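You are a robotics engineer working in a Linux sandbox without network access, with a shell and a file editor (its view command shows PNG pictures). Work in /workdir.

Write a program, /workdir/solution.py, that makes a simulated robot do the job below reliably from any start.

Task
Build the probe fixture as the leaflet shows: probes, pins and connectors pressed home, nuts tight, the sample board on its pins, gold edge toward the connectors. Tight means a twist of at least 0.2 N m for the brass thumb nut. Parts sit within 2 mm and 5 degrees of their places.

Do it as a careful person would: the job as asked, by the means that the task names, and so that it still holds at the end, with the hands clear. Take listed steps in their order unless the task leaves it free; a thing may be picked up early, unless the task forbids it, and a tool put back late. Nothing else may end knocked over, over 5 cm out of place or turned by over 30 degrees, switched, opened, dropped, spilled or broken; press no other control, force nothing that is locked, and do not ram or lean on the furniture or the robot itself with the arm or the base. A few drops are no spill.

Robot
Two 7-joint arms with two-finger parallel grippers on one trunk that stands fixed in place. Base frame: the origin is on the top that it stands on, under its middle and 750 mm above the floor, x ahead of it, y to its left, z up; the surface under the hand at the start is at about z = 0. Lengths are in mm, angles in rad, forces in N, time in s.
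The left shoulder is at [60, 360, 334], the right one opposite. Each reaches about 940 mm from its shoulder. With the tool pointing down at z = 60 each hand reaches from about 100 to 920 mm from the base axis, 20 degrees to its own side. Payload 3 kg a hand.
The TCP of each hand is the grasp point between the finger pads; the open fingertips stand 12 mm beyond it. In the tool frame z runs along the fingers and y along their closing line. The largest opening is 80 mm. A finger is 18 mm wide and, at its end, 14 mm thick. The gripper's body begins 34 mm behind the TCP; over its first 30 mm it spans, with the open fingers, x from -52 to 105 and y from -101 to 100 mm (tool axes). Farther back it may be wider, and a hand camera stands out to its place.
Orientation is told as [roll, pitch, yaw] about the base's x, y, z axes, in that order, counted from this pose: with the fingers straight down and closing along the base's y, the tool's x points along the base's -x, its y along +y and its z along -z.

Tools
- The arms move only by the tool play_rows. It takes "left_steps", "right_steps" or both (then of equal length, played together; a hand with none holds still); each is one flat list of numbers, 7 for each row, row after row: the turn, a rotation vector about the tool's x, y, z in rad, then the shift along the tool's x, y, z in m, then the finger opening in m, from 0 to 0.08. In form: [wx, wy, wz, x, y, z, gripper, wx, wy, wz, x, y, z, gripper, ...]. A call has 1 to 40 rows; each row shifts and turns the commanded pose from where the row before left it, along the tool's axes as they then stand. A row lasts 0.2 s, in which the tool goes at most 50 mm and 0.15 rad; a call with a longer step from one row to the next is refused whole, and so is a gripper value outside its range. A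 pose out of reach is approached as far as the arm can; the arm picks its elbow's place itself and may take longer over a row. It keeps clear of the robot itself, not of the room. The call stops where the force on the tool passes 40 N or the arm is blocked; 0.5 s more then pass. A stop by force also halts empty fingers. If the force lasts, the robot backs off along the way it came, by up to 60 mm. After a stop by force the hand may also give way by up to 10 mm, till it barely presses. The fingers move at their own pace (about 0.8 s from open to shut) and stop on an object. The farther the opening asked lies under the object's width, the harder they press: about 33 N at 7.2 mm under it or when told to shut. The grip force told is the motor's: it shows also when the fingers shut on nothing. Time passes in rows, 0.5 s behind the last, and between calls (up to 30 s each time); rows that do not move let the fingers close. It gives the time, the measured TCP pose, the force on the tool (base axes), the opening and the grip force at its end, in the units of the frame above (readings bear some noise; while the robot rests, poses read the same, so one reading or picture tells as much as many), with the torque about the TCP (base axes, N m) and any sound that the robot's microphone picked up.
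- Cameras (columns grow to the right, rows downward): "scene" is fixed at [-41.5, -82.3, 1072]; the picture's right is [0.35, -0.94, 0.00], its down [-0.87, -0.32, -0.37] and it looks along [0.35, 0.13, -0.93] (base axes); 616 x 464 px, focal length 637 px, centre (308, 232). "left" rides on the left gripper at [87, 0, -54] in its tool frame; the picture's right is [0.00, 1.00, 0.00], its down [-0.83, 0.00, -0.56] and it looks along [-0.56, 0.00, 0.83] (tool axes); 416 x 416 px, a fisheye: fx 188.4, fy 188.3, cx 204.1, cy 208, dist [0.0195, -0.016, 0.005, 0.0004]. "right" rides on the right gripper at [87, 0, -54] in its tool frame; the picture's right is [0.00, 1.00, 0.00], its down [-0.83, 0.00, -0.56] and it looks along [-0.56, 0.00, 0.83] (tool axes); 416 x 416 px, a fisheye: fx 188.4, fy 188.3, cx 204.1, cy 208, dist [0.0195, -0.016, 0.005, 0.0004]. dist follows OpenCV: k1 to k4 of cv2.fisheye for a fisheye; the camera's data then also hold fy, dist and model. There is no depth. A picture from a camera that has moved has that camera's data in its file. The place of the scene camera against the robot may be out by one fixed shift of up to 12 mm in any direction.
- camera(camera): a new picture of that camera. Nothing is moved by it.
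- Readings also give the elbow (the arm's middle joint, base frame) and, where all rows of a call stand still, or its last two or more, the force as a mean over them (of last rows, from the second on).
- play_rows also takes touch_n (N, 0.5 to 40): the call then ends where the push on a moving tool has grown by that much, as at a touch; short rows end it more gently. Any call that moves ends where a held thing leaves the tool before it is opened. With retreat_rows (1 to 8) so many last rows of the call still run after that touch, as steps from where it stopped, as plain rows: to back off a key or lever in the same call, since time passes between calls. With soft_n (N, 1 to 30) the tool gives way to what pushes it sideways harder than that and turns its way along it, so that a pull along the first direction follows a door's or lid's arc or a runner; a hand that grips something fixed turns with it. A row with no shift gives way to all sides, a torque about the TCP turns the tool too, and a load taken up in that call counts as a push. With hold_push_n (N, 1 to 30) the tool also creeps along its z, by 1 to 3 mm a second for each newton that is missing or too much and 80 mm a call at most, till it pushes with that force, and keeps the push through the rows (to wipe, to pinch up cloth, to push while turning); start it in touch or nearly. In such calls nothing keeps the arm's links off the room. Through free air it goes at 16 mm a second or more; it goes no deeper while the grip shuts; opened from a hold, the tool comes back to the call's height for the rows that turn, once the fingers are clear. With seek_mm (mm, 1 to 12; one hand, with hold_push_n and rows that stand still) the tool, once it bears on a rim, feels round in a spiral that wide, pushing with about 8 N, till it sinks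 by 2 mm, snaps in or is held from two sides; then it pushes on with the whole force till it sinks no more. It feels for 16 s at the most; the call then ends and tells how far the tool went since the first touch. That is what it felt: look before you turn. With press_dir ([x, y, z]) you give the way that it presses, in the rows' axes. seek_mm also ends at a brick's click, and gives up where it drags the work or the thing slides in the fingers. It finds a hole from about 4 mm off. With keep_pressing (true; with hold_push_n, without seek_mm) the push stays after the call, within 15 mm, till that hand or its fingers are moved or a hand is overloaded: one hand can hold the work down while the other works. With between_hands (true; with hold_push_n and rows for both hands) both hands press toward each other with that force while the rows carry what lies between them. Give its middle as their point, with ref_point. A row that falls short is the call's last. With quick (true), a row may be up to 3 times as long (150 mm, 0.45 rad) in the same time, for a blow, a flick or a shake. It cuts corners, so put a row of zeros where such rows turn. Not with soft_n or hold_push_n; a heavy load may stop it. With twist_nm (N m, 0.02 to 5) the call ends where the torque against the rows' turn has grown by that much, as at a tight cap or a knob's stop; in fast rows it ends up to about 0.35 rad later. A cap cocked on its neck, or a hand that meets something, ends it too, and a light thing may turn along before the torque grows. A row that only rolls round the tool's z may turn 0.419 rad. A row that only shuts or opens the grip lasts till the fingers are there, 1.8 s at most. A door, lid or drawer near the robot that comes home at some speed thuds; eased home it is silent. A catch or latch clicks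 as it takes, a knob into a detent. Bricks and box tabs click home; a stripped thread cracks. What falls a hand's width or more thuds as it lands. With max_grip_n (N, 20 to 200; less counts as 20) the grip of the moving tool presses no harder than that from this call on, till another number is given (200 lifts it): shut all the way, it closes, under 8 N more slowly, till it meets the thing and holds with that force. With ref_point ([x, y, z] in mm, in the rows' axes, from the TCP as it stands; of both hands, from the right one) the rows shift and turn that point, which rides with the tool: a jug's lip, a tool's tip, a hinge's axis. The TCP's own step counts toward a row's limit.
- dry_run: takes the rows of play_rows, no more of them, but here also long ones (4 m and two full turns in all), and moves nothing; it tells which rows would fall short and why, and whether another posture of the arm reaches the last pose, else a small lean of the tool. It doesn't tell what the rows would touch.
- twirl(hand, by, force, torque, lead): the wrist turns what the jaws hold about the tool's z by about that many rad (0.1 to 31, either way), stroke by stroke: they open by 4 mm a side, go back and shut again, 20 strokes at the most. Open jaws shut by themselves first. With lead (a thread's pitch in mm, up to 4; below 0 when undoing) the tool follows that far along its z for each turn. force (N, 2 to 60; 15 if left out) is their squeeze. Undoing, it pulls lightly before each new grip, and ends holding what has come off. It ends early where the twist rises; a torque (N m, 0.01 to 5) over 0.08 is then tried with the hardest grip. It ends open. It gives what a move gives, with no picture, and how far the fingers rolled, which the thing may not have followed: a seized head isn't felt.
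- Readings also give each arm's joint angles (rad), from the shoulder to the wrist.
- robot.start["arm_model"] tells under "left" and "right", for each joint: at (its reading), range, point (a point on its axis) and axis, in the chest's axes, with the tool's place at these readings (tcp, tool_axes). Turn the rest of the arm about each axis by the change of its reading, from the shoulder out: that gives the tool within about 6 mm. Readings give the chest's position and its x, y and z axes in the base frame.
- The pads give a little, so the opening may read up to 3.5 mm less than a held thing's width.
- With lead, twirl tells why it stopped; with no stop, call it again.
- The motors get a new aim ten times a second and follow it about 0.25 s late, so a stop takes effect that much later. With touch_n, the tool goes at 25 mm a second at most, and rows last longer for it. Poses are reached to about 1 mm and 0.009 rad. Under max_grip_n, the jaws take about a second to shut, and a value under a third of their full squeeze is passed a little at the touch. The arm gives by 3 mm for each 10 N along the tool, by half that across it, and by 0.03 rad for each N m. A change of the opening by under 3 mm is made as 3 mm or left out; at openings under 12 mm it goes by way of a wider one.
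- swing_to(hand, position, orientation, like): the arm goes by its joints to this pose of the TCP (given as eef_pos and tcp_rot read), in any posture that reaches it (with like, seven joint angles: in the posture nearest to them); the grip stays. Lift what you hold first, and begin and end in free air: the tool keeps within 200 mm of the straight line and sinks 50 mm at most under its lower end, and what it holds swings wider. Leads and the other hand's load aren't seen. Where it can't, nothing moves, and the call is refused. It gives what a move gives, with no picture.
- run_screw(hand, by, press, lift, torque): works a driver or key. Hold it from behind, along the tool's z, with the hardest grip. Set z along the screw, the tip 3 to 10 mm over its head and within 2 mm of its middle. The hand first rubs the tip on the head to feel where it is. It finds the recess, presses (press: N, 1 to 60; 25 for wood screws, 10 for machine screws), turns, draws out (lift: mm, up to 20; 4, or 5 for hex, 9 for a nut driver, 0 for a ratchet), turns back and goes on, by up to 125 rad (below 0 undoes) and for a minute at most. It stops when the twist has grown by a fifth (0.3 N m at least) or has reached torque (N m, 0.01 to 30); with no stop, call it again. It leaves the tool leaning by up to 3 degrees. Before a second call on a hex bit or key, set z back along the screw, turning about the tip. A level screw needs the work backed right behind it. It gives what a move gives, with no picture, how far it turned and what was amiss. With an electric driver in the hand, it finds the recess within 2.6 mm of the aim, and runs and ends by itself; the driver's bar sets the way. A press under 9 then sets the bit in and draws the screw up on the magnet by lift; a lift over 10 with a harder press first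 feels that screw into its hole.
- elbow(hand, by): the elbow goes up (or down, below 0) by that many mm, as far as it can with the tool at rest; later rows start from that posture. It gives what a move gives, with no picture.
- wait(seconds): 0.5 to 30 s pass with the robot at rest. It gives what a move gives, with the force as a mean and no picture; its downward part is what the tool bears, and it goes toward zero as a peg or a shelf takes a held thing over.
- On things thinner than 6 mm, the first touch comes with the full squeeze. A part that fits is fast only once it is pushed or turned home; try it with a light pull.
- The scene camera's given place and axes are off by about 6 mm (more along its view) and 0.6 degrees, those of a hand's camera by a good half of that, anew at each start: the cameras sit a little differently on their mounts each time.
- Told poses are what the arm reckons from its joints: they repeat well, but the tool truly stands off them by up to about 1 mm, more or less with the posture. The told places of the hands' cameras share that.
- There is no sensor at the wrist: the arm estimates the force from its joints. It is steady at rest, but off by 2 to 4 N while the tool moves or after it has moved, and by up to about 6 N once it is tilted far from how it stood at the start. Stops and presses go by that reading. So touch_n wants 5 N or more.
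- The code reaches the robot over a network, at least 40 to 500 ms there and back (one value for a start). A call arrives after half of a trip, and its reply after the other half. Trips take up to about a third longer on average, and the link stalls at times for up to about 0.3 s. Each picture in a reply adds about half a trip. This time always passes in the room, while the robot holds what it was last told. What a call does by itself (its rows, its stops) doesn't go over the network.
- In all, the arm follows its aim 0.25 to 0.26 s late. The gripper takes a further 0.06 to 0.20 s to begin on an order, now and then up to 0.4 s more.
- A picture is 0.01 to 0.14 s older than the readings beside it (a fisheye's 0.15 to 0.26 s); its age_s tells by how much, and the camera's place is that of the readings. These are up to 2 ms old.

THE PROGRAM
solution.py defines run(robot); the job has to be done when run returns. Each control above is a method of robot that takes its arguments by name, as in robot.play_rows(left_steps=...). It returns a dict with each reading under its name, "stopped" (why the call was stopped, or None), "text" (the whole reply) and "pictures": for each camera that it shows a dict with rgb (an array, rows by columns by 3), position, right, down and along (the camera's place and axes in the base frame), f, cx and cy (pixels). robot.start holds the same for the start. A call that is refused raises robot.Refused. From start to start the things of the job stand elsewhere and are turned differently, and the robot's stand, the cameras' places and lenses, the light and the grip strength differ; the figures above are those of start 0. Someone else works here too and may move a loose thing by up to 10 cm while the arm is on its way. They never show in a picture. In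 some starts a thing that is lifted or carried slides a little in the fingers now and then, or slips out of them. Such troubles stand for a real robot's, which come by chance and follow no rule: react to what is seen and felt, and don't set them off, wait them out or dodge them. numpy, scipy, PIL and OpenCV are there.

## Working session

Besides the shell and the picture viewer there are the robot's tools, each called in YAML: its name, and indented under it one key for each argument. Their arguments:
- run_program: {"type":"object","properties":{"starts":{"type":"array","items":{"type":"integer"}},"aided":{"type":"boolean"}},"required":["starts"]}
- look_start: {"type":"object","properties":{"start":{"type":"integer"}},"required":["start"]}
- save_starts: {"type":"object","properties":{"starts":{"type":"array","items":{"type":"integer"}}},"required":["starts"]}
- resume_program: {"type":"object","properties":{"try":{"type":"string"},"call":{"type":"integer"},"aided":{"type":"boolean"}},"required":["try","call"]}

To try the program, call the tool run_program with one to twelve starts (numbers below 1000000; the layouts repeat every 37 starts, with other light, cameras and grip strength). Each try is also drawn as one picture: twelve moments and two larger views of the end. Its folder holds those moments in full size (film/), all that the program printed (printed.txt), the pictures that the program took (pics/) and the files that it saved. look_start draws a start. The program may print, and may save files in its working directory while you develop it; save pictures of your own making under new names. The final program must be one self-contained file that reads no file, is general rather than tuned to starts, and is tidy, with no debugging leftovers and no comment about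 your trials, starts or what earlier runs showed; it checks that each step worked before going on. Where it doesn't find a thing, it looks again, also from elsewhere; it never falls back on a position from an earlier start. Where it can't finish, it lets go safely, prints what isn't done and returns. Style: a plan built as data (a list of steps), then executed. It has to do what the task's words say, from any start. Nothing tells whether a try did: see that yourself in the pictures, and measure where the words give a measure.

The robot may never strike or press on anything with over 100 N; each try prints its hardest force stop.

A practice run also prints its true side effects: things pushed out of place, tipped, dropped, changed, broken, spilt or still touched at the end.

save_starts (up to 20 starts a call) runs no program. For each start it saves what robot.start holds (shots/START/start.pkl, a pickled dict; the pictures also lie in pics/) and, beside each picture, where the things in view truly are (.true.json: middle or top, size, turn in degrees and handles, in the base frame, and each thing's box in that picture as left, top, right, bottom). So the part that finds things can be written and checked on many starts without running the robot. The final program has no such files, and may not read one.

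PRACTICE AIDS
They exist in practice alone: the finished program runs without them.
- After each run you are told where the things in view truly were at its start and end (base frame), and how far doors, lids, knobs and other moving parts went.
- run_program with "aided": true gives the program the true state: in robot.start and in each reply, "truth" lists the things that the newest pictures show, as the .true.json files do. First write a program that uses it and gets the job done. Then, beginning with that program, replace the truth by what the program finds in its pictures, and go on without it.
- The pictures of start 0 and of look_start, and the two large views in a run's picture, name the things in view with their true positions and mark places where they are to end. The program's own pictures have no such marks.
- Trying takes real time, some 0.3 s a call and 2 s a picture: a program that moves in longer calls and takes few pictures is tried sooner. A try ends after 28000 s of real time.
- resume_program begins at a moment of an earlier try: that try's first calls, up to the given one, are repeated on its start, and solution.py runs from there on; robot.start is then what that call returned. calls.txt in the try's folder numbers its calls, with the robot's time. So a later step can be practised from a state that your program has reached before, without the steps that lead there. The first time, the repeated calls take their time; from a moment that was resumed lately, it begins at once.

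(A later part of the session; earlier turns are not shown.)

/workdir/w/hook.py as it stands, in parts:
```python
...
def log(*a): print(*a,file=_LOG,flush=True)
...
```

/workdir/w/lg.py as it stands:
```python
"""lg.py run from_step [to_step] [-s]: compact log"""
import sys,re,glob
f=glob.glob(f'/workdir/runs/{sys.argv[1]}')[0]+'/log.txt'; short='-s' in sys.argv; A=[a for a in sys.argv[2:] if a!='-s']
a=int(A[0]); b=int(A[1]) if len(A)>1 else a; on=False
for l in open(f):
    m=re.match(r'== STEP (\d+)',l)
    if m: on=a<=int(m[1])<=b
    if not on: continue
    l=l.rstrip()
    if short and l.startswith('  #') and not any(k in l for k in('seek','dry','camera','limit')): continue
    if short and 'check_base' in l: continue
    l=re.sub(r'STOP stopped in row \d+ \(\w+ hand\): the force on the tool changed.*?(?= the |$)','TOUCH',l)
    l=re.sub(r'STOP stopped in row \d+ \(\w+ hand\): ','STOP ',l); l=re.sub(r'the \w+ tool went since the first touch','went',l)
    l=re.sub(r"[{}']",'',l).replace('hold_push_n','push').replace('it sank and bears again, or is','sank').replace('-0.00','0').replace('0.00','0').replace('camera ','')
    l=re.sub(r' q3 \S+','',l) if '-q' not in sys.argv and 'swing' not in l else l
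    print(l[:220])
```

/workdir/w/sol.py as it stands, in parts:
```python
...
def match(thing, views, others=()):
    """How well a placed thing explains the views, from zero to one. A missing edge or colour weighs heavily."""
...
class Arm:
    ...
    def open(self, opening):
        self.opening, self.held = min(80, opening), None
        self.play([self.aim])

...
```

```bash
cd /workdir; python3 w/lg.py 024_start2 7 | head -135 | cut -c1-170 | grep -v "check_base"
```

```text
== STEP 7 the pin at (-56, 20) after call 242 at 425s
WAY 1.1 pin (289.1,-160.4,37.3) t0.0 y-91.8 | r c1.0 g0.0 w12 t0 z46 play13 | r c0.0 g0.0 w12 t0 z72 play7
  #244 430s r 17r  (289.3,-160.6,99.5) (0,0,0.75) F (0,1,1) Mz0 o24.8 g0 q7 -0.11
  #245 430s right shot 49
   grasp: pin 0.46 (289.2,-160.6,37.2) t0.3 y43.0 TRUE (289,-160,38) t0 y-90
  #246 432s r 2r  (289.6,-160.5,77.7) (0,-0.01,0.75) F (0,0,1) Mz-0.04 o24.8 g0 q7 -0.06
  #247 435s r 5r touch_n: 6 (289.3,-160.3,44.7) (0,-0.01,0.75) F (-0,0,1) Mz0.02 o24.8 g0 q7 0.12
  #248 436s r 1r  (289.3,-160.4,44.7) (0,-0.01,0.75) F (-0,0,1) Mz0.02 o11.2 g30 q7 0.12
  #249 438s r 5r  (289.3,-160.8,74.9) (0,-0.01,0.75) F (-0,1,-1) Mz-0.24 o11.2 g29 q7 -0.05
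  #251 442s r 15r  (336.0,221.1,159.3) (0,0,1.57) F (0,0,-1) Mz0.02 o11.2 g30 q7 -0.27
  #252 442s right shot 50
HOLD (336.0,220.9,151.8) t0.2 y90.1 TRUE (336,221,153) t0 y-44 tcp in part (0.3,0.0,35.3) lean (0.0,-0.0) best 0.28
  #253 444s r 4r  (336.6,220.7,89.5) (0,0,1.57) F (1,0,0) Mz0.07 o11.2 g30 q7 -0.24
  #254 444s right shot 51
HOLD (336.6,220.5,81.9) t0.2 y90.1 TRUE (337,221,83) t0 y-44 tcp in part (0.2,0.0,35.3) lean (0.0,-0.0) best 0.37
  #255 446s r 3r  (335.2,221.6,84.5) (0,-0.01,1.57) F (1,0,-0) Mz0 o11.2 g30 q7 -0.23
  #256 448s r 9r touch_n: 6 (335.1,221.1,78.2) (0,-0.01,1.57) F (-1,-0,-3) Mz0.11 o11.2 g29 q7 -0.23 TOUCH
  #257 450s r 8r push: 26 (335.6,223.9,70.1) (0,-0.01,1.57) F (-4,-7,25) Mz0.08 o11.2 g30 q7 -0.22  heard: snap
  #258 453s r 1r  (335.4,223.8,70.2) (0,-0.01,1.57) F (0,0,0) Mz0.09 o18.0 g0 q7 -0.22
  #259 454s r 4r  (335.2,221.1,106.8) (0,0,1.57) F (-1,0,-1) Mz-0.13 o18.0 g0 q7 -0.24
  #260 454s right shot 52
   check_seat: pin 0.46 (335.4,221.0,63.4) t0.1 y90.1 TRUE (335,223,65) t4 y-45
   check_seat: pin 0.52 (335.4,221.0,67.0) t0.1 y90.1 TRUE (335,223,65) t4 y-45
   check_seat: pin 0.37 (335.4,221.0,70.7) t0.2 y90.1 TRUE (335,223,65) t4 y-45
  #262 460s r 18r  (325.7,222.2,153.6) (0.01,0,3.14) F (1,1,1) Mz-0.09 o79.9 g0 q7 -1.68
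  #263 460s right shot 53
   check_seat: pin 0.37 (335.3,222.3,63.1) t0.0 y90.2 TRUE (335,223,65) t4 y-45
   check_seat: pin 0.39 (335.3,221.9,66.5) t0.2 y90.2 TRUE (335,223,65) t4 y-45
   check_seat: pin 0.30 (335.3,221.9,70.2) t0.3 y90.2 TRUE (335,223,65) t4 y-45
  #264 462s r 1r  (325.6,222.1,159.8) (0.01,0,3.14) F (-0,1,-1) Mz-0.24 o79.9 g0 q7 -1.68
  #265 464s r swing_to hand: right, position: [325.39293922453925, 221.56479336523364, 160.0], orientation: [002668126331750731, 7.212454669147661e-05, 3.1414809342035195
  #267 469s r 24r  (344.5,226.5,154.8) (0,0,0.53) F (-1,0,-0) Mz0.10 o79.9 g0 q7 0.56
  #268 469s right shot 54
   check_seat: pin 0.32 (335.4,221.1,63.5) t0.2 y90.2 TRUE (335,223,65) t4 y-45
   check_seat: pin 0.35 (335.4,221.1,66.9) t0.0 y90.2 TRUE (335,223,65) t4 y-45
   check_seat: pin 0.28 (335.4,221.1,69.4) t0.2 y90.2 TRUE (335,223,65) t4 y-45
  #270 473s r 9r  (345.6,220.2,154.7) (0,0,0) F (-1,-0,1) Mz-0.07 o79.9 g0 q7 1.04
  #271 473s right shot 55
MISHAP the pin doesnt sit on its seat
DO hunt
  #273 477s r 10r  (344.6,225.6,110.0) (0,0,0.53) F (0,1,0) Mz-0.13 o79.9 g0 q7 0.55
  #274 477s right shot 56
  #276 484s r 22r  (326.3,225.6,109.7) (0,0,2.62) F (0,1,-2) Mz-0.09 o79.9 g0 q7 -1.33
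  #277 484s right shot 57
DO look_closer
  #279 492s r 14r  (311.5,264.9,145.2) (0,0,-2.62) F (1,1,-0) Mz0.01 o79.9 g0 q7 -2.27
  #280 492s right shot 58
  #282 495s r 8r  (285.2,249.8,136.1) (0,0.35,-2.62) F (-1,1,-1) Mz-0.03 o79.9 g0 q7 -1.83
  #283 495s right shot 59
DO look_closer
  #285 507s r 12r  (328.7,274.6,139.6) (0,0,-3.14) F (-1,1,0) Mz-0.08 o79.9 g0 q7 -1.81
  #286 507s right shot 60
  #288 513s r 24r  (348.7,280.1,139.4) (0,0,0.53) F (0,0,-0) Mz0.05 o79.9 g0 q7 0.58
  #289 513s right shot 61
DO look_closer
  #291 523s r 7r  (287.1,281.4,153.8) (0,0,0.53) F (1,1,-1) Mz0.07 o79.9 g0 q7 0.65
  #292 523s right shot 62
  #294 526s r 8r  (246.1,257.1,243.5) (0,0,0.53) F (0,0,-1) Mz-0.12 o79.9 g0 q7 0.72
  #295 526s right shot 63
  #297 540s r 21r  (416.6,225.4,109.8) (0,0,2.62) F (1,1,-1) Mz-0.01 o79.9 g0 q7 -1.51
  #298 540s right shot 64
  #300 545s r 15r  (325.9,305.1,109.9) (0,0,-2.62) F (0,1,2) Mz0 o79.9 g0 q7 -2.31
  #301 545s right shot 65
  #303 552s r 30r  (253.8,225.4,109.8) (0,0,0.53) F (1,1,-1) Mz0 o79.9 g0 q7 0.66
  #304 552s right shot 66
  #306 557s r 15r  (335.0,140.6,110.0) (0,0,1.57) F (0,0,-1) Mz-0.17 o79.9 g0 q7 -0.53
  #307 557s right shot 67
DO look_closer
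  #309 592s r 17r  (457.6,81.4,91.7) (0,0.35,2.62) F (-1,2,-0) Mz-0.06 o79.9 g0 q7 -1.27
  #310 592s right shot 68
  #312 599s r 24r  (483.5,55.1,140.7) (0,0,0.53) F (0,-0,0) Mz-0.14 o79.9 g0 q7 0.13
  #313 599s right shot 69
  #315 614s r 25r  (449.4,221.1,109.6) (0,0,3.14) F (-1,1,-0) Mz0.04 o79.9 g0 q7 -2.06
  #316 614s right shot 70
  #317 622s r 34r  (258.9,-739.3,339.2) (0,0,0) F (0,1,-0) Mz-0.12 o79.9 g0 q7 -0.87
  #318 624s l 1r  (260.6,739.6,340.1) (0,0,-0.01) F (0,0,1) Mz-0.01 o79.9 g0 q7 -0.52
  #319 626s l swing_to hand: left, position: [260.0, 740.0, 340.0], orientation: [0.0, 0.0, 0.0], like: [-1.0863183977578734, -0.801, -0.0, 2.384, -0.695, 1.314, -1.08631
  #321 630s l 16r  (450.5,402.1,109.7) (0,0,-1.05) F (-1,1,0) Mz0.10 o79.9 g0 q7 -1.17
  #322 630s left shot 71
  #324 636s l 17r  (266.4,411.0,101.2) (0,0.35,0) F (-2,1,1) Mz0.23 o79.9 g0 q7 0.34
  #325 636s left shot 72
  #326 640s l 15r  (259.7,740.8,340.2) (0,0,0) F (-1,0,0) Mz-0.05 o79.9 g0 q7 -0.38
  #328 648s r 36r  (170.8,220.6,100.7) (0,0.35,0) F (2,0,-0) Mz-0.01 o79.9 g0 q7 1.28
  #329 648s right shot 73
  #330 650s r 2r  (170.5,220.0,159.8) (0,0.35,0) F (1,-2,-1) Mz-0.17 o79.9 g0 q7 1.29
  #331 651s r swing_to hand: right, position: [170.53634161331863, 220.4878568915169, 160.0], orientation: [0.0, 0.34999999999999987, 0.0], like: [1.3826293047404068, 0.5
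  #333 655s r 13r  (234.4,34.8,110.1) (0,0,0.52) F (0,1,0) Mz-0.11 o79.9 g0 q7 0.66
  #334 655s right shot 74
  #336 660s r 15r  (445.8,40.2,109.8) (0,0,1.57) F (1,0,-0) Mz-0.07 o79.9 g0 q7 -0.76
  #337 660s right shot 75
DO look_closer
  #338 696s cpu47 r 29r  (259.0,-739.8,340.9) (0,0,0) F (-0,2,0) Mz-0.20 o79.9 g0 q7 -0.77
  #339 698s l 1r  (259.9,740.4,340.0) (0,0,0) F (0,1,0) Mz-0.09 o79.9 g0 q7 -0.38
  #340 700s l swing_to hand: left, position: [259.97350538353334, 740.0706523105778, 340.01766307764444], orientation: [0.0, 0.0, 0.0], like: [-1.0864496102781627, -1.028
  #342 704s l 15r  (368.1,452.0,105.1) (0,0,-0.52) F (1,2,2) Mz0.02 o79.9 g0 q7 -0.73
  #343 704s left shot 76
  #345 709s l 15r  (359.7,447.3,105.3) (0,0,-1.57) F (-0,0,2) Mz0.10 o79.9 g0 q7 -1.66
  #346 709s left shot 77
NOTE pin 0.31 (361.2,457.3,20.1) t81.2 y91.3 TRUE (335,223,65) t4 y-45
WAY 0.7 pin (243.0,-160.5,37.2) t0.0 y-88.3 | l c0.0 g0.0 w12 t0 z45 play13 | l c0.7 g0.0 w12 t0 z72 play7
  #348 720s l 23r  (243.4,-159.9,100.3) (0,0,-2.06) F (0,1,1) Mz0.10 o25.2 g0 q7 -0.72
  #349 720s left shot 78
   grasp: pin 0.51 (242.8,-160.5,37.1) t0.0 y-118.3 TRUE (243,-160,38) t0 y-90
  #350 722s l 2r  (243.3,-160.3,77.9) (0,0,-2.06) F (0,1,1) Mz0.12 o25.2 g0 q7 -0.70
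  #351 724s l 5r touch_n: 6 (243.1,-159.9,45.7) (0,0,-2.06) F (0,1,1) Mz0.23 o25.2 g0 q7 -0.68
  #352 725s l 1r  (243.1,-159.9,45.7) (0,0,-2.06) F (0,1,1) Mz0.23 o11.2 g30 q7 -0.68
  #353 727s l 4r  (243.3,-160.2,75.5) (0,0,-2.06) F (0,2,-1) Mz-0.08 o11.2 g30 q7 -0.70
  #355 731s l 15r  (335.3,221.3,159.9) (0,0,-1.57) F (0,-0,-0) Mz-0.03 o11.2 g30 q7 -1.05
  #356 731s left shot 79
HOLD (335.4,220.6,151.4) t0.2 y-90.0 TRUE (335,221,152) t0 y-62 tcp in part (-0.7,-0.1,36.3) lean (-0.0,0.0) best 0.33
  #357 733s l 4r  (336.6,219.4,113.1) (0,0,-1.57) F (-2,-0,3) Mz0.07 o11.2 g30 q7 -1.06 STOP the force on the tool passed i
MISHAP the left arm was stopped on its way
  #359 738s l 18r  (334.8,221.6,160.2) (0,0,0) F (0,2,0) Mz-0.02 o11.2 g30 q7 0.35
  #360 738s left shot 80
HOLD (335.5,221.8,151.6) t0.2 y-0.1 TRUE (336,222,160) t0 y31 tcp in part (-0.7,-0.2,36.3) lean (-0.0,0.0) best 0.27
  #361 740s l 4r  (338.1,217.3,107.4) (0,-0.01,0) F (-2,1,-0) Mz-0.05 o11.2 g30 q7 0.39 STOP the force on the tool passed i
MISHAP the left arm was stopped on its way
  #363 747s l 29r  (336.2,220.5,158.7) (0,0,-3.14) F (0,1,-1) Mz0.06 o11.2 g30 q7 -2.46
  #364 747s left shot 81
HOLD (335.5,220.3,155.3) t0.2 y-179.9 TRUE (334,221,164) t5 y-147 tcp in part (-0.7,-0.2,31.1) lean (0.0,0.0) best 0.24
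  #365 749s l 4r  (336.1,220.5,117.7) (0.01,0,-3.14) F (-0,0,2) Mz0.09 o11.2 g30 q7 -2.48 STOP the force on the tool passed i
MISHAP the left arm was stopped on its way
  #367 752s l 13r  (336.5,222.1,159.6) (0,0,-2.10) F (-0,1,0) Mz-0.12 o11.2 g30 q7 -1.53
  #368 752s left shot 82
HOLD (336.3,221.4,163.1) t0.1 y-120.4 TRUE (335,221,164) t5 y-87 tcp in part (-0.7,-0.2,24.2) lean (-0.0,0.0) best 0.29
  #369 754s l 4r  (337.7,221.0,117.7) (0,0,-2.10) F (-1,0,6) Mz0.02 o11.2 g30 q7 -1.55 STOP the force on the tool passed i
```

```bash
cd /workdir; cat > w/drift.py <<'E'
import re,glob,sys,numpy as np
rows=[]
for f in sorted(glob.glob(f'/workdir/runs/{sys.argv[1]}/log.txt')):
    prev=None; step=''
    for l in open(f):
        if l.startswith('== STEP'): step=l.split()[4:6]
        m=re.match(r'  #\d+ \S+ (?:cpu\d+ )?([lr]) \S+ (\{.*?\})? ?\(([-\d.,]+)\) \(([-\d.,]+)\) F \(([-\d,]+)\)',l)
        if not m: continue
        p=np.array(eval(m[3])); F=np.array(eval(m[5])); rot=np.array(eval(m[4]))
        if m[2] and 'hold_push' in m[2] and 'seek' not in m[2] and prev is not None:
            sh=np.array([60,360 if m[1]=='l' else -360]); r=p[:2]-sh; u=r/np.linalg.norm(r); v=np.array([-u[1],u[0]]); d=p-prev
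            rows.append((np.linalg.norm(r),F[2],d[:2]@u,d[:2]@v,d[2],F[:2]@u,F[:2]@v,np.hypot(*rot[:2]),'snap' in l,' '.join(step),f.split('/')[-2],m[1]))
        prev=p
for lo,hi in((0,350),(350,450),(450,550),(550,620),(620,800)):
  for name in ('probe','pin','connector'):
    R=np.array([r[:9] for r in rows if lo<=r[0]<hi and name in r[9] and r[7]<0.05 and r[8]],float)
    if len(R): print(lo,hi,name,len(R),'F %.0f  out %.1f±%.1f  side %.1f±%.1f dz %.1f  Fout %.1f'%(R[:,1].mean(),R[:,2].mean(),R[:,2].std(),R[:,3].mean(),R[:,3].std(),R[:,4].mean(),R[:,5].mean()))
print('no snap',[(r[10][4:],r[9],round(r[0]),round(r[4],1)) for r in rows if not r[8]])
E
python3 w/drift.py '024*'; grep -h "check_seat" runs/024*/log.txt | grep -o "check_seat: [a-z]* *[a-z]* .*TRUE.* t[0-9]* " | awk '{n=($3=="probe"||$3=="connector")?$3:$2; print n,$NF}' | sort | uniq -c | awk '{printf "%s %s:%d  ",$2,$3,$1/3} END{print ""}'
```

```text
0 350 probe 9 F 16  out 0.3±0.4  side -0.0±0.3 dz -8.0  Fout -3.8
0 350 pin 4 F 23  out 0.6±0.3  side -0.1±0.4 dz -8.8  Fout -6.4
350 450 probe 12 F 17  out 0.4±0.3  side -0.1±0.3 dz -8.4  Fout -4.8
350 450 pin 4 F 23  out 0.9±0.4  side -0.4±0.3 dz -7.4  Fout -7.2
350 450 connector 3 F 25  out 0.5±0.4  side 0.2±0.1 dz -6.9  Fout -7.5
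450 550 probe 5 F 16  out 0.7±0.4  side 0.3±0.4 dz -7.5  Fout -5.2
450 550 pin 1 F 24  out 0.6±0.0  side -0.3±0.0 dz -6.5  Fout -8.5
450 550 connector 2 F 26  out 0.5±0.2  side 0.0±0.1 dz -8.4  Fout -6.3
550 620 probe 18 F 17  out 0.6±0.5  side 0.4±0.3 dz -8.0  Fout -6.2
550 620 pin 2 F 25  out 0.7±0.2  side -0.0±0.1 dz -6.0  Fout -11.5
550 620 connector 2 F 25  out 0.2±0.2  side 0.0±0.5 dz -7.0  Fout -11.0
620 800 probe 6 F 18  out 0.3±0.3  side 0.1±0.2 dz -8.0  Fout -8.2
620 800 pin 3 F 25  out 2.6±0.2  side 0.8±0.1 dz -6.9  Fout -9.0
620 800 connector 3 F 25  out 0.3±0.0  side 0.6±0.2 dz -7.5  Fout -11.9
no snap [('start10', 'red probe', 603, np.float64(-3.5)), ('start10', 'red probe', 641, np.float64(-3.1)), ('start2', 'red probe', 560, np.float64(-3.8)), ('start2', 'blue probe', 586, np.float64(-2.9)), ('start20', 'red probe', 611, np.float64(-3.2)), ('start24', 'green connector', 421, np.float64(-0.2)), ('start7', 'red probe', 568, np.float64(-2.2)), ('start7', 'blue probe', 585, np.float64(-3.0)), ('start8', 'red probe', 658, np.float64(-2.7)), ('start8', 'blue probe', 646, np.float64(-6.1)), ('start9', 'blue probe', 358, np.float64(-3.1)), ('start9', 'blue probe', 355, np.float64(-8.4)), ('start9', 'blue probe', 355, np.float64(-0.4)), ('start9', 'blue probe', 559, np.float64(-2.5)), ('start9', 'grey connector', 286, np.float64(-6.4))]
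board t0:1  board t1:2  connector t0:1  connector t1:4  connector t4:2  pin t0:3  pin t1:6  pin t2:3  pin t4:9  plate t0:4  probe t0:4  probe t1:31  probe t2:25  spacer t0:23  spacer t180:3  
```

```bash
cd /workdir; for s in 8 20; do python3 w/lg.py 024_start$s 7 | grep -A9 "push" | head -11 | cut -c1-150 | grep -v check_base; done; python3 w/lg.py 024_start6 16 | head -42 | cut -c1-160 | grep -v check_base
```

```text
  #207 356s r 8r push: 26 (334.6,274.4,71.3) (-0.01,-0.01,1.57) F (-7,-9,25) Mz0.04 o11.0 g35 q7 -0.23  heard: snap
  #208 357s r 1r  (334.6,274.3,71.6) (0,-0.01,1.57) F (-2,-1,1) Mz0.04 o18.1 g0 q7 -0.23
  #209 359s r 4r  (334.7,271.7,107.6) (0,0,1.57) F (-1,-1,-0) Mz0 o18.1 g0 q7 -0.25
  #210 359s right shot 43
   check_seat: pin 0.37 (334.5,271.6,63.6) t0.2 y90.1 TRUE (335,273,65) t4 y-135
   check_seat: pin 0.50 (334.5,271.7,66.8) t0.2 y90.1 TRUE (335,273,65) t4 y-135
   check_seat: pin 0.31 (334.5,271.6,70.0) t0.3 y90.1 TRUE (335,273,65) t4 y-135
  #212 364s r 18r  (324.3,272.3,154.0) (0,0,3.14) F (-2,0,1) Mz-0.12 o80.0 g0 q7 -1.68
  #213 364s right shot 44
  #200 357s r 8r push: 26 (334.8,223.7,71.3) (0,0,1.58) F (-4,-7,26) Mz0 o11.0 g29 q7 -0.21  heard: snap
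  #201 359s r 1r  (334.7,223.7,71.4) (0,0,1.58) F (-1,-1,0) Mz0.03 o18.2 g0 q7 -0.21
  #202 360s r 4r  (334.6,221.4,108.9) (0,0,1.58) F (0,-1,-1) Mz-0.17 o18.2 g0 q7 -0.23
  #203 360s right shot 43
   check_seat: pin 0.45 (334.8,221.2,62.4) t0.3 y90.4 TRUE (335,223,65) t4 y-46
   check_seat: pin 0.50 (334.8,221.2,66.0) t0.4 y90.4 TRUE (335,223,65) t4 y-46
   check_seat: pin 0.40 (334.8,221.3,69.1) t0.3 y90.4 TRUE (335,223,65) t4 y-46
  #205 366s r 18r  (325.1,221.8,153.0) (0.01,-0.01,-3.14) F (1,-0,0) Mz-0.05 o79.8 g0 q7 -1.69
  #206 366s right shot 44
== STEP 16 the nut at (-86, -18) after call 386 at 761s
WAY 1.0 nut (334.6,-59.7,15.6) t0.0 y-10.9 | l c0.2 g0.0 w25 t0 z23 play13 | l c0.8 g0.0 w25 t0 z84 play7
  #387 764s l 1r  (290.7,118.2,159.7) (0.01,0,-0.15) F (2,-0,-0) Mz0.04 o37.7 g0 q7 0.13
  #388 766s l swing_to hand: left, position: [290.84949806470115, 118.94446634479989, 159.95183365614582], orientation: [020000000000000157, 029999999999998916,
  #390 771s l 18r  (334.0,-59.3,78.2) (0,0,-1.76) F (1,-1,1) Mz0.16 o37.7 g0 q7 -0.52
  #391 771s left shot 88
   grasp: nut 0.70 (334.6,-59.6,15.6) t0.1 y-100.6
  #392 773s l 2r  (335.0,-59.3,56.1) (0,0,-1.76) F (0,-0,1) Mz0.30 o37.7 g0 q7 -0.48
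  #393 776s l 5r touch_n: 6 (334.7,-59.6,23.5) (0,0,-1.76) F (0,-2,3) Mz0.28 o37.7 g0 q7 -0.44
  #394 777s l 1r  (334.6,-59.5,23.6) (0,0,-1.76) F (-0,-2,3) Mz0.28 o25.1 g33 q7 -0.44
  #395 779s l 4r  (334.3,-59.3,53.3) (0,0,-1.76) F (1,-1,-1) Mz0.15 o25.1 g33 q7 -0.48
  #397 784s l 17r  (386.5,187.9,159.5) (0,0,-0.41) F (-0,-1,1) Mz0.03 o25.1 g33 q7 -0.02
  #398 784s left shot 89
HOLD (386.6,187.8,151.4) t0.2 y-23.8 tcp in part (-0.1,0.0,15.8) lean (-0.0,0.0) best 0.53
  #399 786s l 3r  (387.2,187.3,103.6) (0,0,-0.42) F (2,0,1) Mz0.29 o25.1 g33 q7 0.07
  #400 786s left shot 90
HOLD (387.3,187.2,95.5) t0.1 y-23.9 tcp in part (-0.1,0.0,15.8) lean (-0.0,0.0) best 0.42
  #401 788s l 3r  (387.1,187.4,98.3) (0,0,-0.42) F (1,-1,1) Mz0.24 o25.1 g34 q7 0.09
  #402 791s l 8r touch_n: 6 (388.7,187.7,93.1) (0,0,-0.41) F (3,2,0) Mz0.18 o24.8 g32 q7 0.11 TOUCH
  #403 794s l 9r  (386.9,188.6,92.5) (0,-0.01,2.86) F (-2,0,2) Mz0.21 o24.6 g33 q7 -2.88
  #404 795s l 7r touch_n: 6 (386.9,188.6,92.5) (0,-0.01,2.86) F (-1,0,2) Mz0.19 o24.6 g32 q7 -2.88 TOUCH
  #405 797s l 1r  (387.7,187.4,92.7) (0,-0.01,2.87) F (1,-1,0) Mz0.10 o31.6 g0 q7 -2.88
  #406 798s l 4r  (387.1,187.7,143.0) (0,-0.01,2.87) F (1,-0,-0) Mz-0.07 o31.6 g0 q7 -3.06
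  #407 798s left shot 91
   check_seat: nut 0.63 (388.3,188.2,85.2) t0.1 y-24.1
   check_seat: nut 0.63 (388.5,188.1,85.6) t0.1 y-24.1
   check_seat: nut 0.17 (388.0,187.9,94.1) t0.1 y-24.1
  #409 807s l 32r  (388.1,188.0,123.0) (-0.01,0,0.27) F (0,-1,1) Mz0.35 o34.6 g0 q7 0.35
  #410 807s left shot 92
  #411 810s l 5r touch_n: 6 (388.1,187.7,92.3) (-0.01,0,0.27) F (1,-0,2) Mz0.35 o34.6 g0 q7 0.37
  #412 812s l 4r  (388.0,187.7,92.3) (-0.01,0,0.27) F (1,-0,2) Mz0.35 o34.6 g0 q7 0.37
  #413 814s l 1r  (387.8,188.4,92.5) (-0.01,0,0.27) F (1,1,2) Mz0.36 o24.6 g33 q7 0.37
  #414 816s l 9r twist_nm: 0.3 (387.7,188.2,91.8) (0,0,-2.93) F (-3,5,4) Mz0.24 o24.6 g33 q7 -2.58
  #415 820s l 11r  (387.8,187.7,91.7) (-0.01,-0.01,0.27) F (0,-1,2) Mz0.08 o34.6 g0 q7 0.26
  #416 822s l 1r  (387.6,188.2,91.6) (0,-0.01,0.27) F (1,1,1) Mz0.20 o24.6 g33 q7 0.26
  #417 825s l 9r twist_nm: 0.3 (387.8,188.3,90.9) (0,0,-2.93) F (1,2,2) Mz0.18 o24.6 g33 q7 -2.58
  #418 828s l 11r  (387.9,187.5,91.2) (-0.01,0,0.27) F (0,-1,-1) Mz0.05 o34.6 g0 q7 0.25
  #419 830s l 1r  (387.9,188.5,90.8) (-0.01,0,0.27) F (1,3,2) Mz0.11 o24.8 g33 q7 0.24Traceback (most recent call last):
  File "/workdir/w/lg.py", line 16, in <module>
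    print(l[:220])
    ~~~~~^^^^^^^^^
BrokenPipeError: [Errno 32] Broken pipe
```

```bash
cd /workdir/w; wc -l src/*.py; cat src/10_head.py src/30_models.py
```

```text
   96 src/10_head.py
  117 src/20_shape.py
  157 src/30_models.py
  178 src/40_view.py
  221 src/50_match.py
  154 src/60_arm.py
  135 src/70_plan.py
  207 src/80_bench.py
  307 src/85_job.py
   37 src/90_plan.py
 1609 total
"""Builds the probe fixture with two arms and their hand cameras.

Lengths are in mm and angles in rad. Things are modelled as a few rods and blocks, whose
edges and colours are matched to the pictures. PLAN, at the end, lists the steps of the job.
"""
from collections import namedtuple
from copy import copy
from dataclasses import dataclass, replace
from functools import lru_cache
from itertools import product

import cv2
import numpy as np
from scipy.spatial.transform import Rotation

# ---------------------------------------------------------------- geometry

X, Y, Z = np.eye(3)


def turn(vector):
    return Rotation.from_rotvec(vector).as_matrix()


def turn_of(matrix):
    return Rotation.from_matrix(matrix).as_rotvec()


def length(vector):
    return np.linalg.norm(vector, axis=-1)


def unit(vector):
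    return vector / (length(vector)[..., None] + 1e-9)


def beyond(vector, leeway):
    """The part of a vector that exceeds the leeway."""
    return unit(vector) * max(0, length(vector) - leeway)


def wrap(angle, period=2 * np.pi):
    return (angle + period / 2) % period - period / 2


def spread(low, high, step):
    """The middles of equal pieces of low..high, none longer than step."""
    count = max(1, int(np.ceil((high - low) / step)))
    return low + (np.arange(count) + 0.5) * (high - low) / count


class Pose:
    """A rigid placement: axes R (as columns) and origin p."""

    def __init__(self, R=np.eye(3), p=(0, 0, 0)):
        self.R, self.p = np.array(R, float), np.array(p, float)

    def __call__(self, points):
        return np.asarray(points) @ self.R.T + self.p

    def __matmul__(self, other):
        return Pose(self.R @ other.R, self(other.p))

    def __add__(self, shift):
        return Pose(self.R, self.p + shift)

    def inverse(self):
        return Pose(self.R.T, -self.R.T @ self.p)

    def turned(self, vector, pivot):
        R = turn(vector)
        return Pose(R @ self.R, R @ (self.p - pivot) + pivot)

    @property
    def yaw(self):
        return np.arctan2(self.R[1, 0], self.R[0, 0])


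def tool_axes(yaw, pitch=0.0, roll=0.0):
    return Rotation.from_euler("xyz", [roll, pitch, yaw]).as_matrix() @ np.diag([-1.0, 1, -1])


def tilt_of(direction):
    """The turn that takes the vertical to a direction."""
    return unit(np.cross(Z, direction)) * np.arccos(np.clip(direction[2], -1, 1))


def angle_between(one, other):
    return np.arccos(np.clip(((one.R * other.R).sum() - 1) / 2, -1, 1))


def around(point, reach):
    """A square area: least and most x, then y."""
    return point[0] - reach, point[0] + reach, point[1] - reach, point[1] + reach


# ---------------------------------------------------------------- the things

# Colours against the gripper's white: log(R/G), log(B/G), leeway in both, least and most brightness.
COLOURS = {
    "red": (0.88, -0.07, 0.5, 0.3, 0.2, 2), "blue": (-0.37, 0.48, 0.3, 0.22, 0.2, 2),
    "green": (-0.65, -0.42, 0.45, 0.27, 0.2, 2), "brass": (0.18, -0.6, 0.17, 0.3, 0.2, 2),
    "yellow": (0.12, -0.42, 0.14, 0.2, 0.4, 2), "cyan": (-0.19, 0.03, 0.1, 0.06, 0.55, 2),
    "white": (0.03, -0.06, 0.09, 0.08, 0.65, 2), "grey": (-0.02, 0.0, 0.11, 0.12, 0.3, 0.95),
    "steel": (-0.1, 0.02, 0.24, 0.15, 0.12, 2), "black": (0, 0, 0.4, 0.4, 0.01, 0.47),
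    "paper": (0.03, -0.04, 0.11, 0.09, 0.4, 2), "cloth": (0.15, -0.85, 0.15, 0.25, 0.3, 2),
}
FAINT_EDGE = 0.025

BASE_TOP, SOCKET_TOP, STUD_TOP = 35, 46, 79
SOCKETS = {"red": [(-28, 3), (28, 3), (28, 37)], "blue": [(0, 3), (-28, 37), (0, 37)]}
BUSHINGS = [(-56, 20), (56, 20)]
STUDS = [(-86, -18), (86, 58), (86, -18), (-86, 58)]

BASE = Shape(
    block(227, 168, 0, BASE_TOP, "cyan"),
    *[solid for colour, places in SOCKETS.items() for x, y in places
      for solid in (rod(5, BASE_TOP, SOCKET_TOP, colour, x, y), hole(2, SOCKET_TOP, x, y))],
    *[solid for x, y in BUSHINGS for solid in (rod(7, BASE_TOP, SOCKET_TOP, None, x, y), hole(3.7, SOCKET_TOP, x, y))],
    *[rod(3.9, BASE_TOP, STUD_TOP, None, x, y) for x, y in STUDS],
    block(40, 10, BASE_TOP, SOCKET_TOP, "black", -45, -66), block(30, 10, BASE_TOP, SOCKET_TOP, "black", 45, -66), step=4)

PROBE_RACKS = list(product((-75, -25, 25), (-92, -46), [9]))
PIN_RACKS = [(75, -92, 9), (75, -46, 9)]
CONNECTOR_RACKS = {44: (-45, 92, 11), 34: (47, 92, 11)}
TRAY = Shape(
    block(200, 230, 0, 7, "grey"), *[rod(5.8, 7, 19, "black", x, y) for x, y, _ in PROBE_RACKS],
    *[rod(8, 7, 19, "black", x, y) for x, y, _ in PIN_RACKS], *[rod(3, 7, 19, None, x, 46) for x in (-75, -25, 25, 75)],
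    *[block(long + 1.4, 14.3, 7, 21, "black", x, y) for long, (x, y, _) in CONNECTOR_RACKS.items()], step=4)

PLATE = Shape(
    block(204, 104, 0, 5, "yellow"), *[block(42.6, 9, 5, 18, "black", y=side * 45) for side in (-1, 1)],
    *[hole(4.1, 5, x, y - 20) for x, y in STUDS], *[hole(6.3, 5, x, y - 20) for x, y in BUSHINGS],
    *[hole(2.3, 5, x, y - 20) for places in SOCKETS.values() for x, y in places], step=4)
BOARD = Shape(
    block(136, 55.6, 0, 2.2, "green"), block(26.4, 27.8, 2.2, 18.3, "black", y=4),
    block(102.6, 6.8, 1.8, 2.7, "yellow", y=-24.4), block(18.5, 12.6, 2.2, 11.5, "white", 34, 15),
    *[hole(2.5, 2.2, x, y - 20) for x, y in BUSHINGS], step=4)
LEAFLET = Shape(block(420, 305, -2, 0, "paper", y=152.5), step=3, middle=(0, 30, -1))
LEAFLET_STAND = Shape(block(420, 305, -140, 0, "paper", y=152.5), step=50)
PIN = Shape(rod(5.9, 10, 47, "steel"), rod(3.5, 0.5, 10), rod(2.2, 47, 55))
SPACER = Shape(rod(8.8, 0, 29, "white"), hole(4.1, 29), hole(4.1, 0))
NUT = Shape(rod(12.4, 4, 15.4, "brass"), rod(7.5, 0, 4, "brass"), hole(4.2, 15.4), hole(4.2, 0))


def probe(colour):
    return Shape(rod(5.4, 10, 24, colour), rod(1.5, 1.2, 10), rod(1.4, 24, 44))


def connector(long, colour):
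    return Shape(block(long - 0.4, 12.7, 8.5, 28, colour), block(long - 7.5, 6, 0, 8.5, "black"))


@lru_cache(None)
def hand(narrow, wide):
    """The gripper in its tool frame. Each finger fills its way between the two openings."""
    fingers = [block(20, thick + (wide - narrow) / 2, low, high, y=side * (thick + (wide + narrow) / 2) / 2)
               for thick, low, high in ((14, -8, 12), (21, -18, -8), (29, -34, -18)) for side in (-1, 1)]
    return Shape(*fingers, block(44, 204, -110, -34), block(27, 34, -80, -45, x=-38.5),
                 block(38, 34, -85, -49, x=91), rod(48, -260, -110), step=20)


MOUNT = Pose(Rotation.from_euler("zy", [np.pi / 2, -0.5968]).as_matrix(), (86.55, 0, -53.35))
PADS = Shape(*[block(17.8, 9, -6.3, 8.6, "black", y=side * 44.5) for side in (-1, 1)], step=2)

# A way to rest: its axes, the turn about the vertical after which it looks the same (0: any),
# how far it may lean and, where that is certain, the level of its foot.
Stance = namedtuple("Stance", "axes period lean level", defaults=(1.0, None))

# A way to be held: the tool's pose in the part's frame, the width between the pads, and how poor a hold it is
# (None: a makeshift, in which the part shifts as the fingers shut).
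Grip = namedtuple("Grip", "pose width cost")


def tipped(*degrees, axis=Y):
    return [Stance(turn(axis * np.radians(angle)), 2 * np.pi) for angle in degrees]


def grips(width, points, yaw=0.0, pitch=0.0, roll=0.0, backs=(0, 3.5), cost=0.0):
    """Grips at each of the points, best first: leaning or not, drawn back or not, the camera on either side."""
    leans = np.radians([0, 15, -15, 30, -30, 45, -45])
    for (rank, point), lean, back, way in product(enumerate(points), leans, backs, (0, np.pi)):
        R = tool_axes(yaw, pitch, roll) @ turn(lean * Y) @ turn(way * Z)
        yield Grip(Pose(R, point - back * R[:, 2]), width, cost + 0.7 * rank + 3 * abs(lean) + 0.25 * back)


def side_grips(width, *levels, yaw=0.0, cost=0.5):
    return grips(width, [level * Z for level in levels], yaw, np.pi / 2, backs=(0, 4, 7), cost=cost)


def spins(count):
    return [Pose(turn(2 * np.pi * i / count * Z)) for i in range(count)]


@dataclass(eq=False)
class Kind:
    """twins: the turns that leave it as it was; racks: its places on the tray; shown: the share of it that shows."""
    name: str
    shape: Shape
    count: int
    stances: list
    twins: list = ()
    grips: list = ()
    racks: list = ()
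    shown: float = 1.0

    def __post_init__(self):
        def fits(grip):
            fingers = hand(grip.width + 5, grip.width + 12)
            return (fingers.gap(grip.pose.inverse()(self.shape.cloud)).min() > 0.5
                    and self.shape.gap(grip.pose(fingers.cloud)).min() > 0.3)

        self.round = self.shape.solids[0].round
        self.grips = sorted(filter(fits, self.grips), key=lambda grip: grip.cost)


def probe_kind(colour):
    return Kind(f"{colour} probe", probe(colour), 3, tipped(90, 45, 135), spins(24),
                [*grips(11, [24.5 * Z], backs=(0, 2.5, 5)), *side_grips(11, 17, 6)], PROBE_RACKS)


def connector_kind(colour, long):
    along = [x * X for x in (0, long / 2 - 9, 9 - long / 2)]
    return Kind(f"{colour} connector", connector(long, colour), 1,
                [Stance(np.eye(3), np.pi, 0.2), *tipped(90, 45, axis=X), *tipped(90, 180, 45), *tipped(135, axis=X)], spins(2),
                [*grips(13, [25 * Z + x for x in along], backs=(0, 3, 6)), *grips(long, [25 * Z], np.pi / 2, cost=1),
                 *side_grips(long, 16, 11, yaw=np.pi / 2), *grips(13, [12 * Z + along[2]], pitch=np.pi / 2, cost=1),
                 *grips(13, [12 * Z], pitch=np.pi, cost=1), *grips(long, [12 * Z], np.pi / 2, np.pi, cost=1),
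                 *grips(28, [14 * Z + x for x in along], roll=np.pi / 2, backs=(4, 7), cost=1)],
                [CONNECTOR_RACKS[long]])


FLAT = Stance(np.eye(3), 2 * np.pi, 0, 0)
KINDS = {kind.name: kind for kind in (
    Kind("base", BASE, 1, [FLAT]),
    Kind("leaflet", LEAFLET, 1, [Stance(turn(-Z * np.pi / 2) @ turn(X * np.pi / 3), 1.2, 0, 4)], shown=0.8),
    Kind("plate", PLATE, 1, [Stance(np.eye(3), np.pi)], spins(2), [*grips(10, [(0, 45, 19)])]),
    Kind("board", BOARD, 1, [Stance(np.eye(3), 2 * np.pi)], spins(1),
         [*grips(28, [(0, 4, 15.5)], backs=(0, 3, 6)), *grips(27, [(0, -4, 15.5)], np.pi / 2, backs=(0, 3, 6), cost=1.5)]),
    Kind("tray", TRAY, 1, [FLAT], shown=0.45),
    probe_kind("red"), probe_kind("blue"),
    Kind("pin", PIN, 2, tipped(90, 45, 135), spins(24),
         [*grips(12, [36 * Z, 42 * Z]), *side_grips(12, 28, 16)], PIN_RACKS),
    Kind("nut", NUT, 4, [Stance(np.eye(3), 0, 0.3), *tipped(90, 40, 135, 180)], spins(24),
         [*grips(25, [15.5 * Z]), *side_grips(25, 10), *grips(25, [2.5 * Z], pitch=np.pi, cost=1)]),
    Kind("spacer", SPACER, 4, [Stance(np.eye(3), 0, 0.1), Stance(turn(Y * np.pi / 2), np.pi), *tipped(35)],
         spins(24) + [Pose(turn(np.pi * Y), 29 * Z) @ spin for spin in spins(24)],
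         [*grips(17, [27 * Z, 30 * Z]), *side_grips(17, 14.5, 6),
          *grips(29, [(x, 0, 14.5) for x in (0, 5, -5)], roll=np.pi / 2, backs=(4,), cost=1)], shown=0.7),
    connector_kind("green", 34), connector_kind("grey", 44),
)}
```

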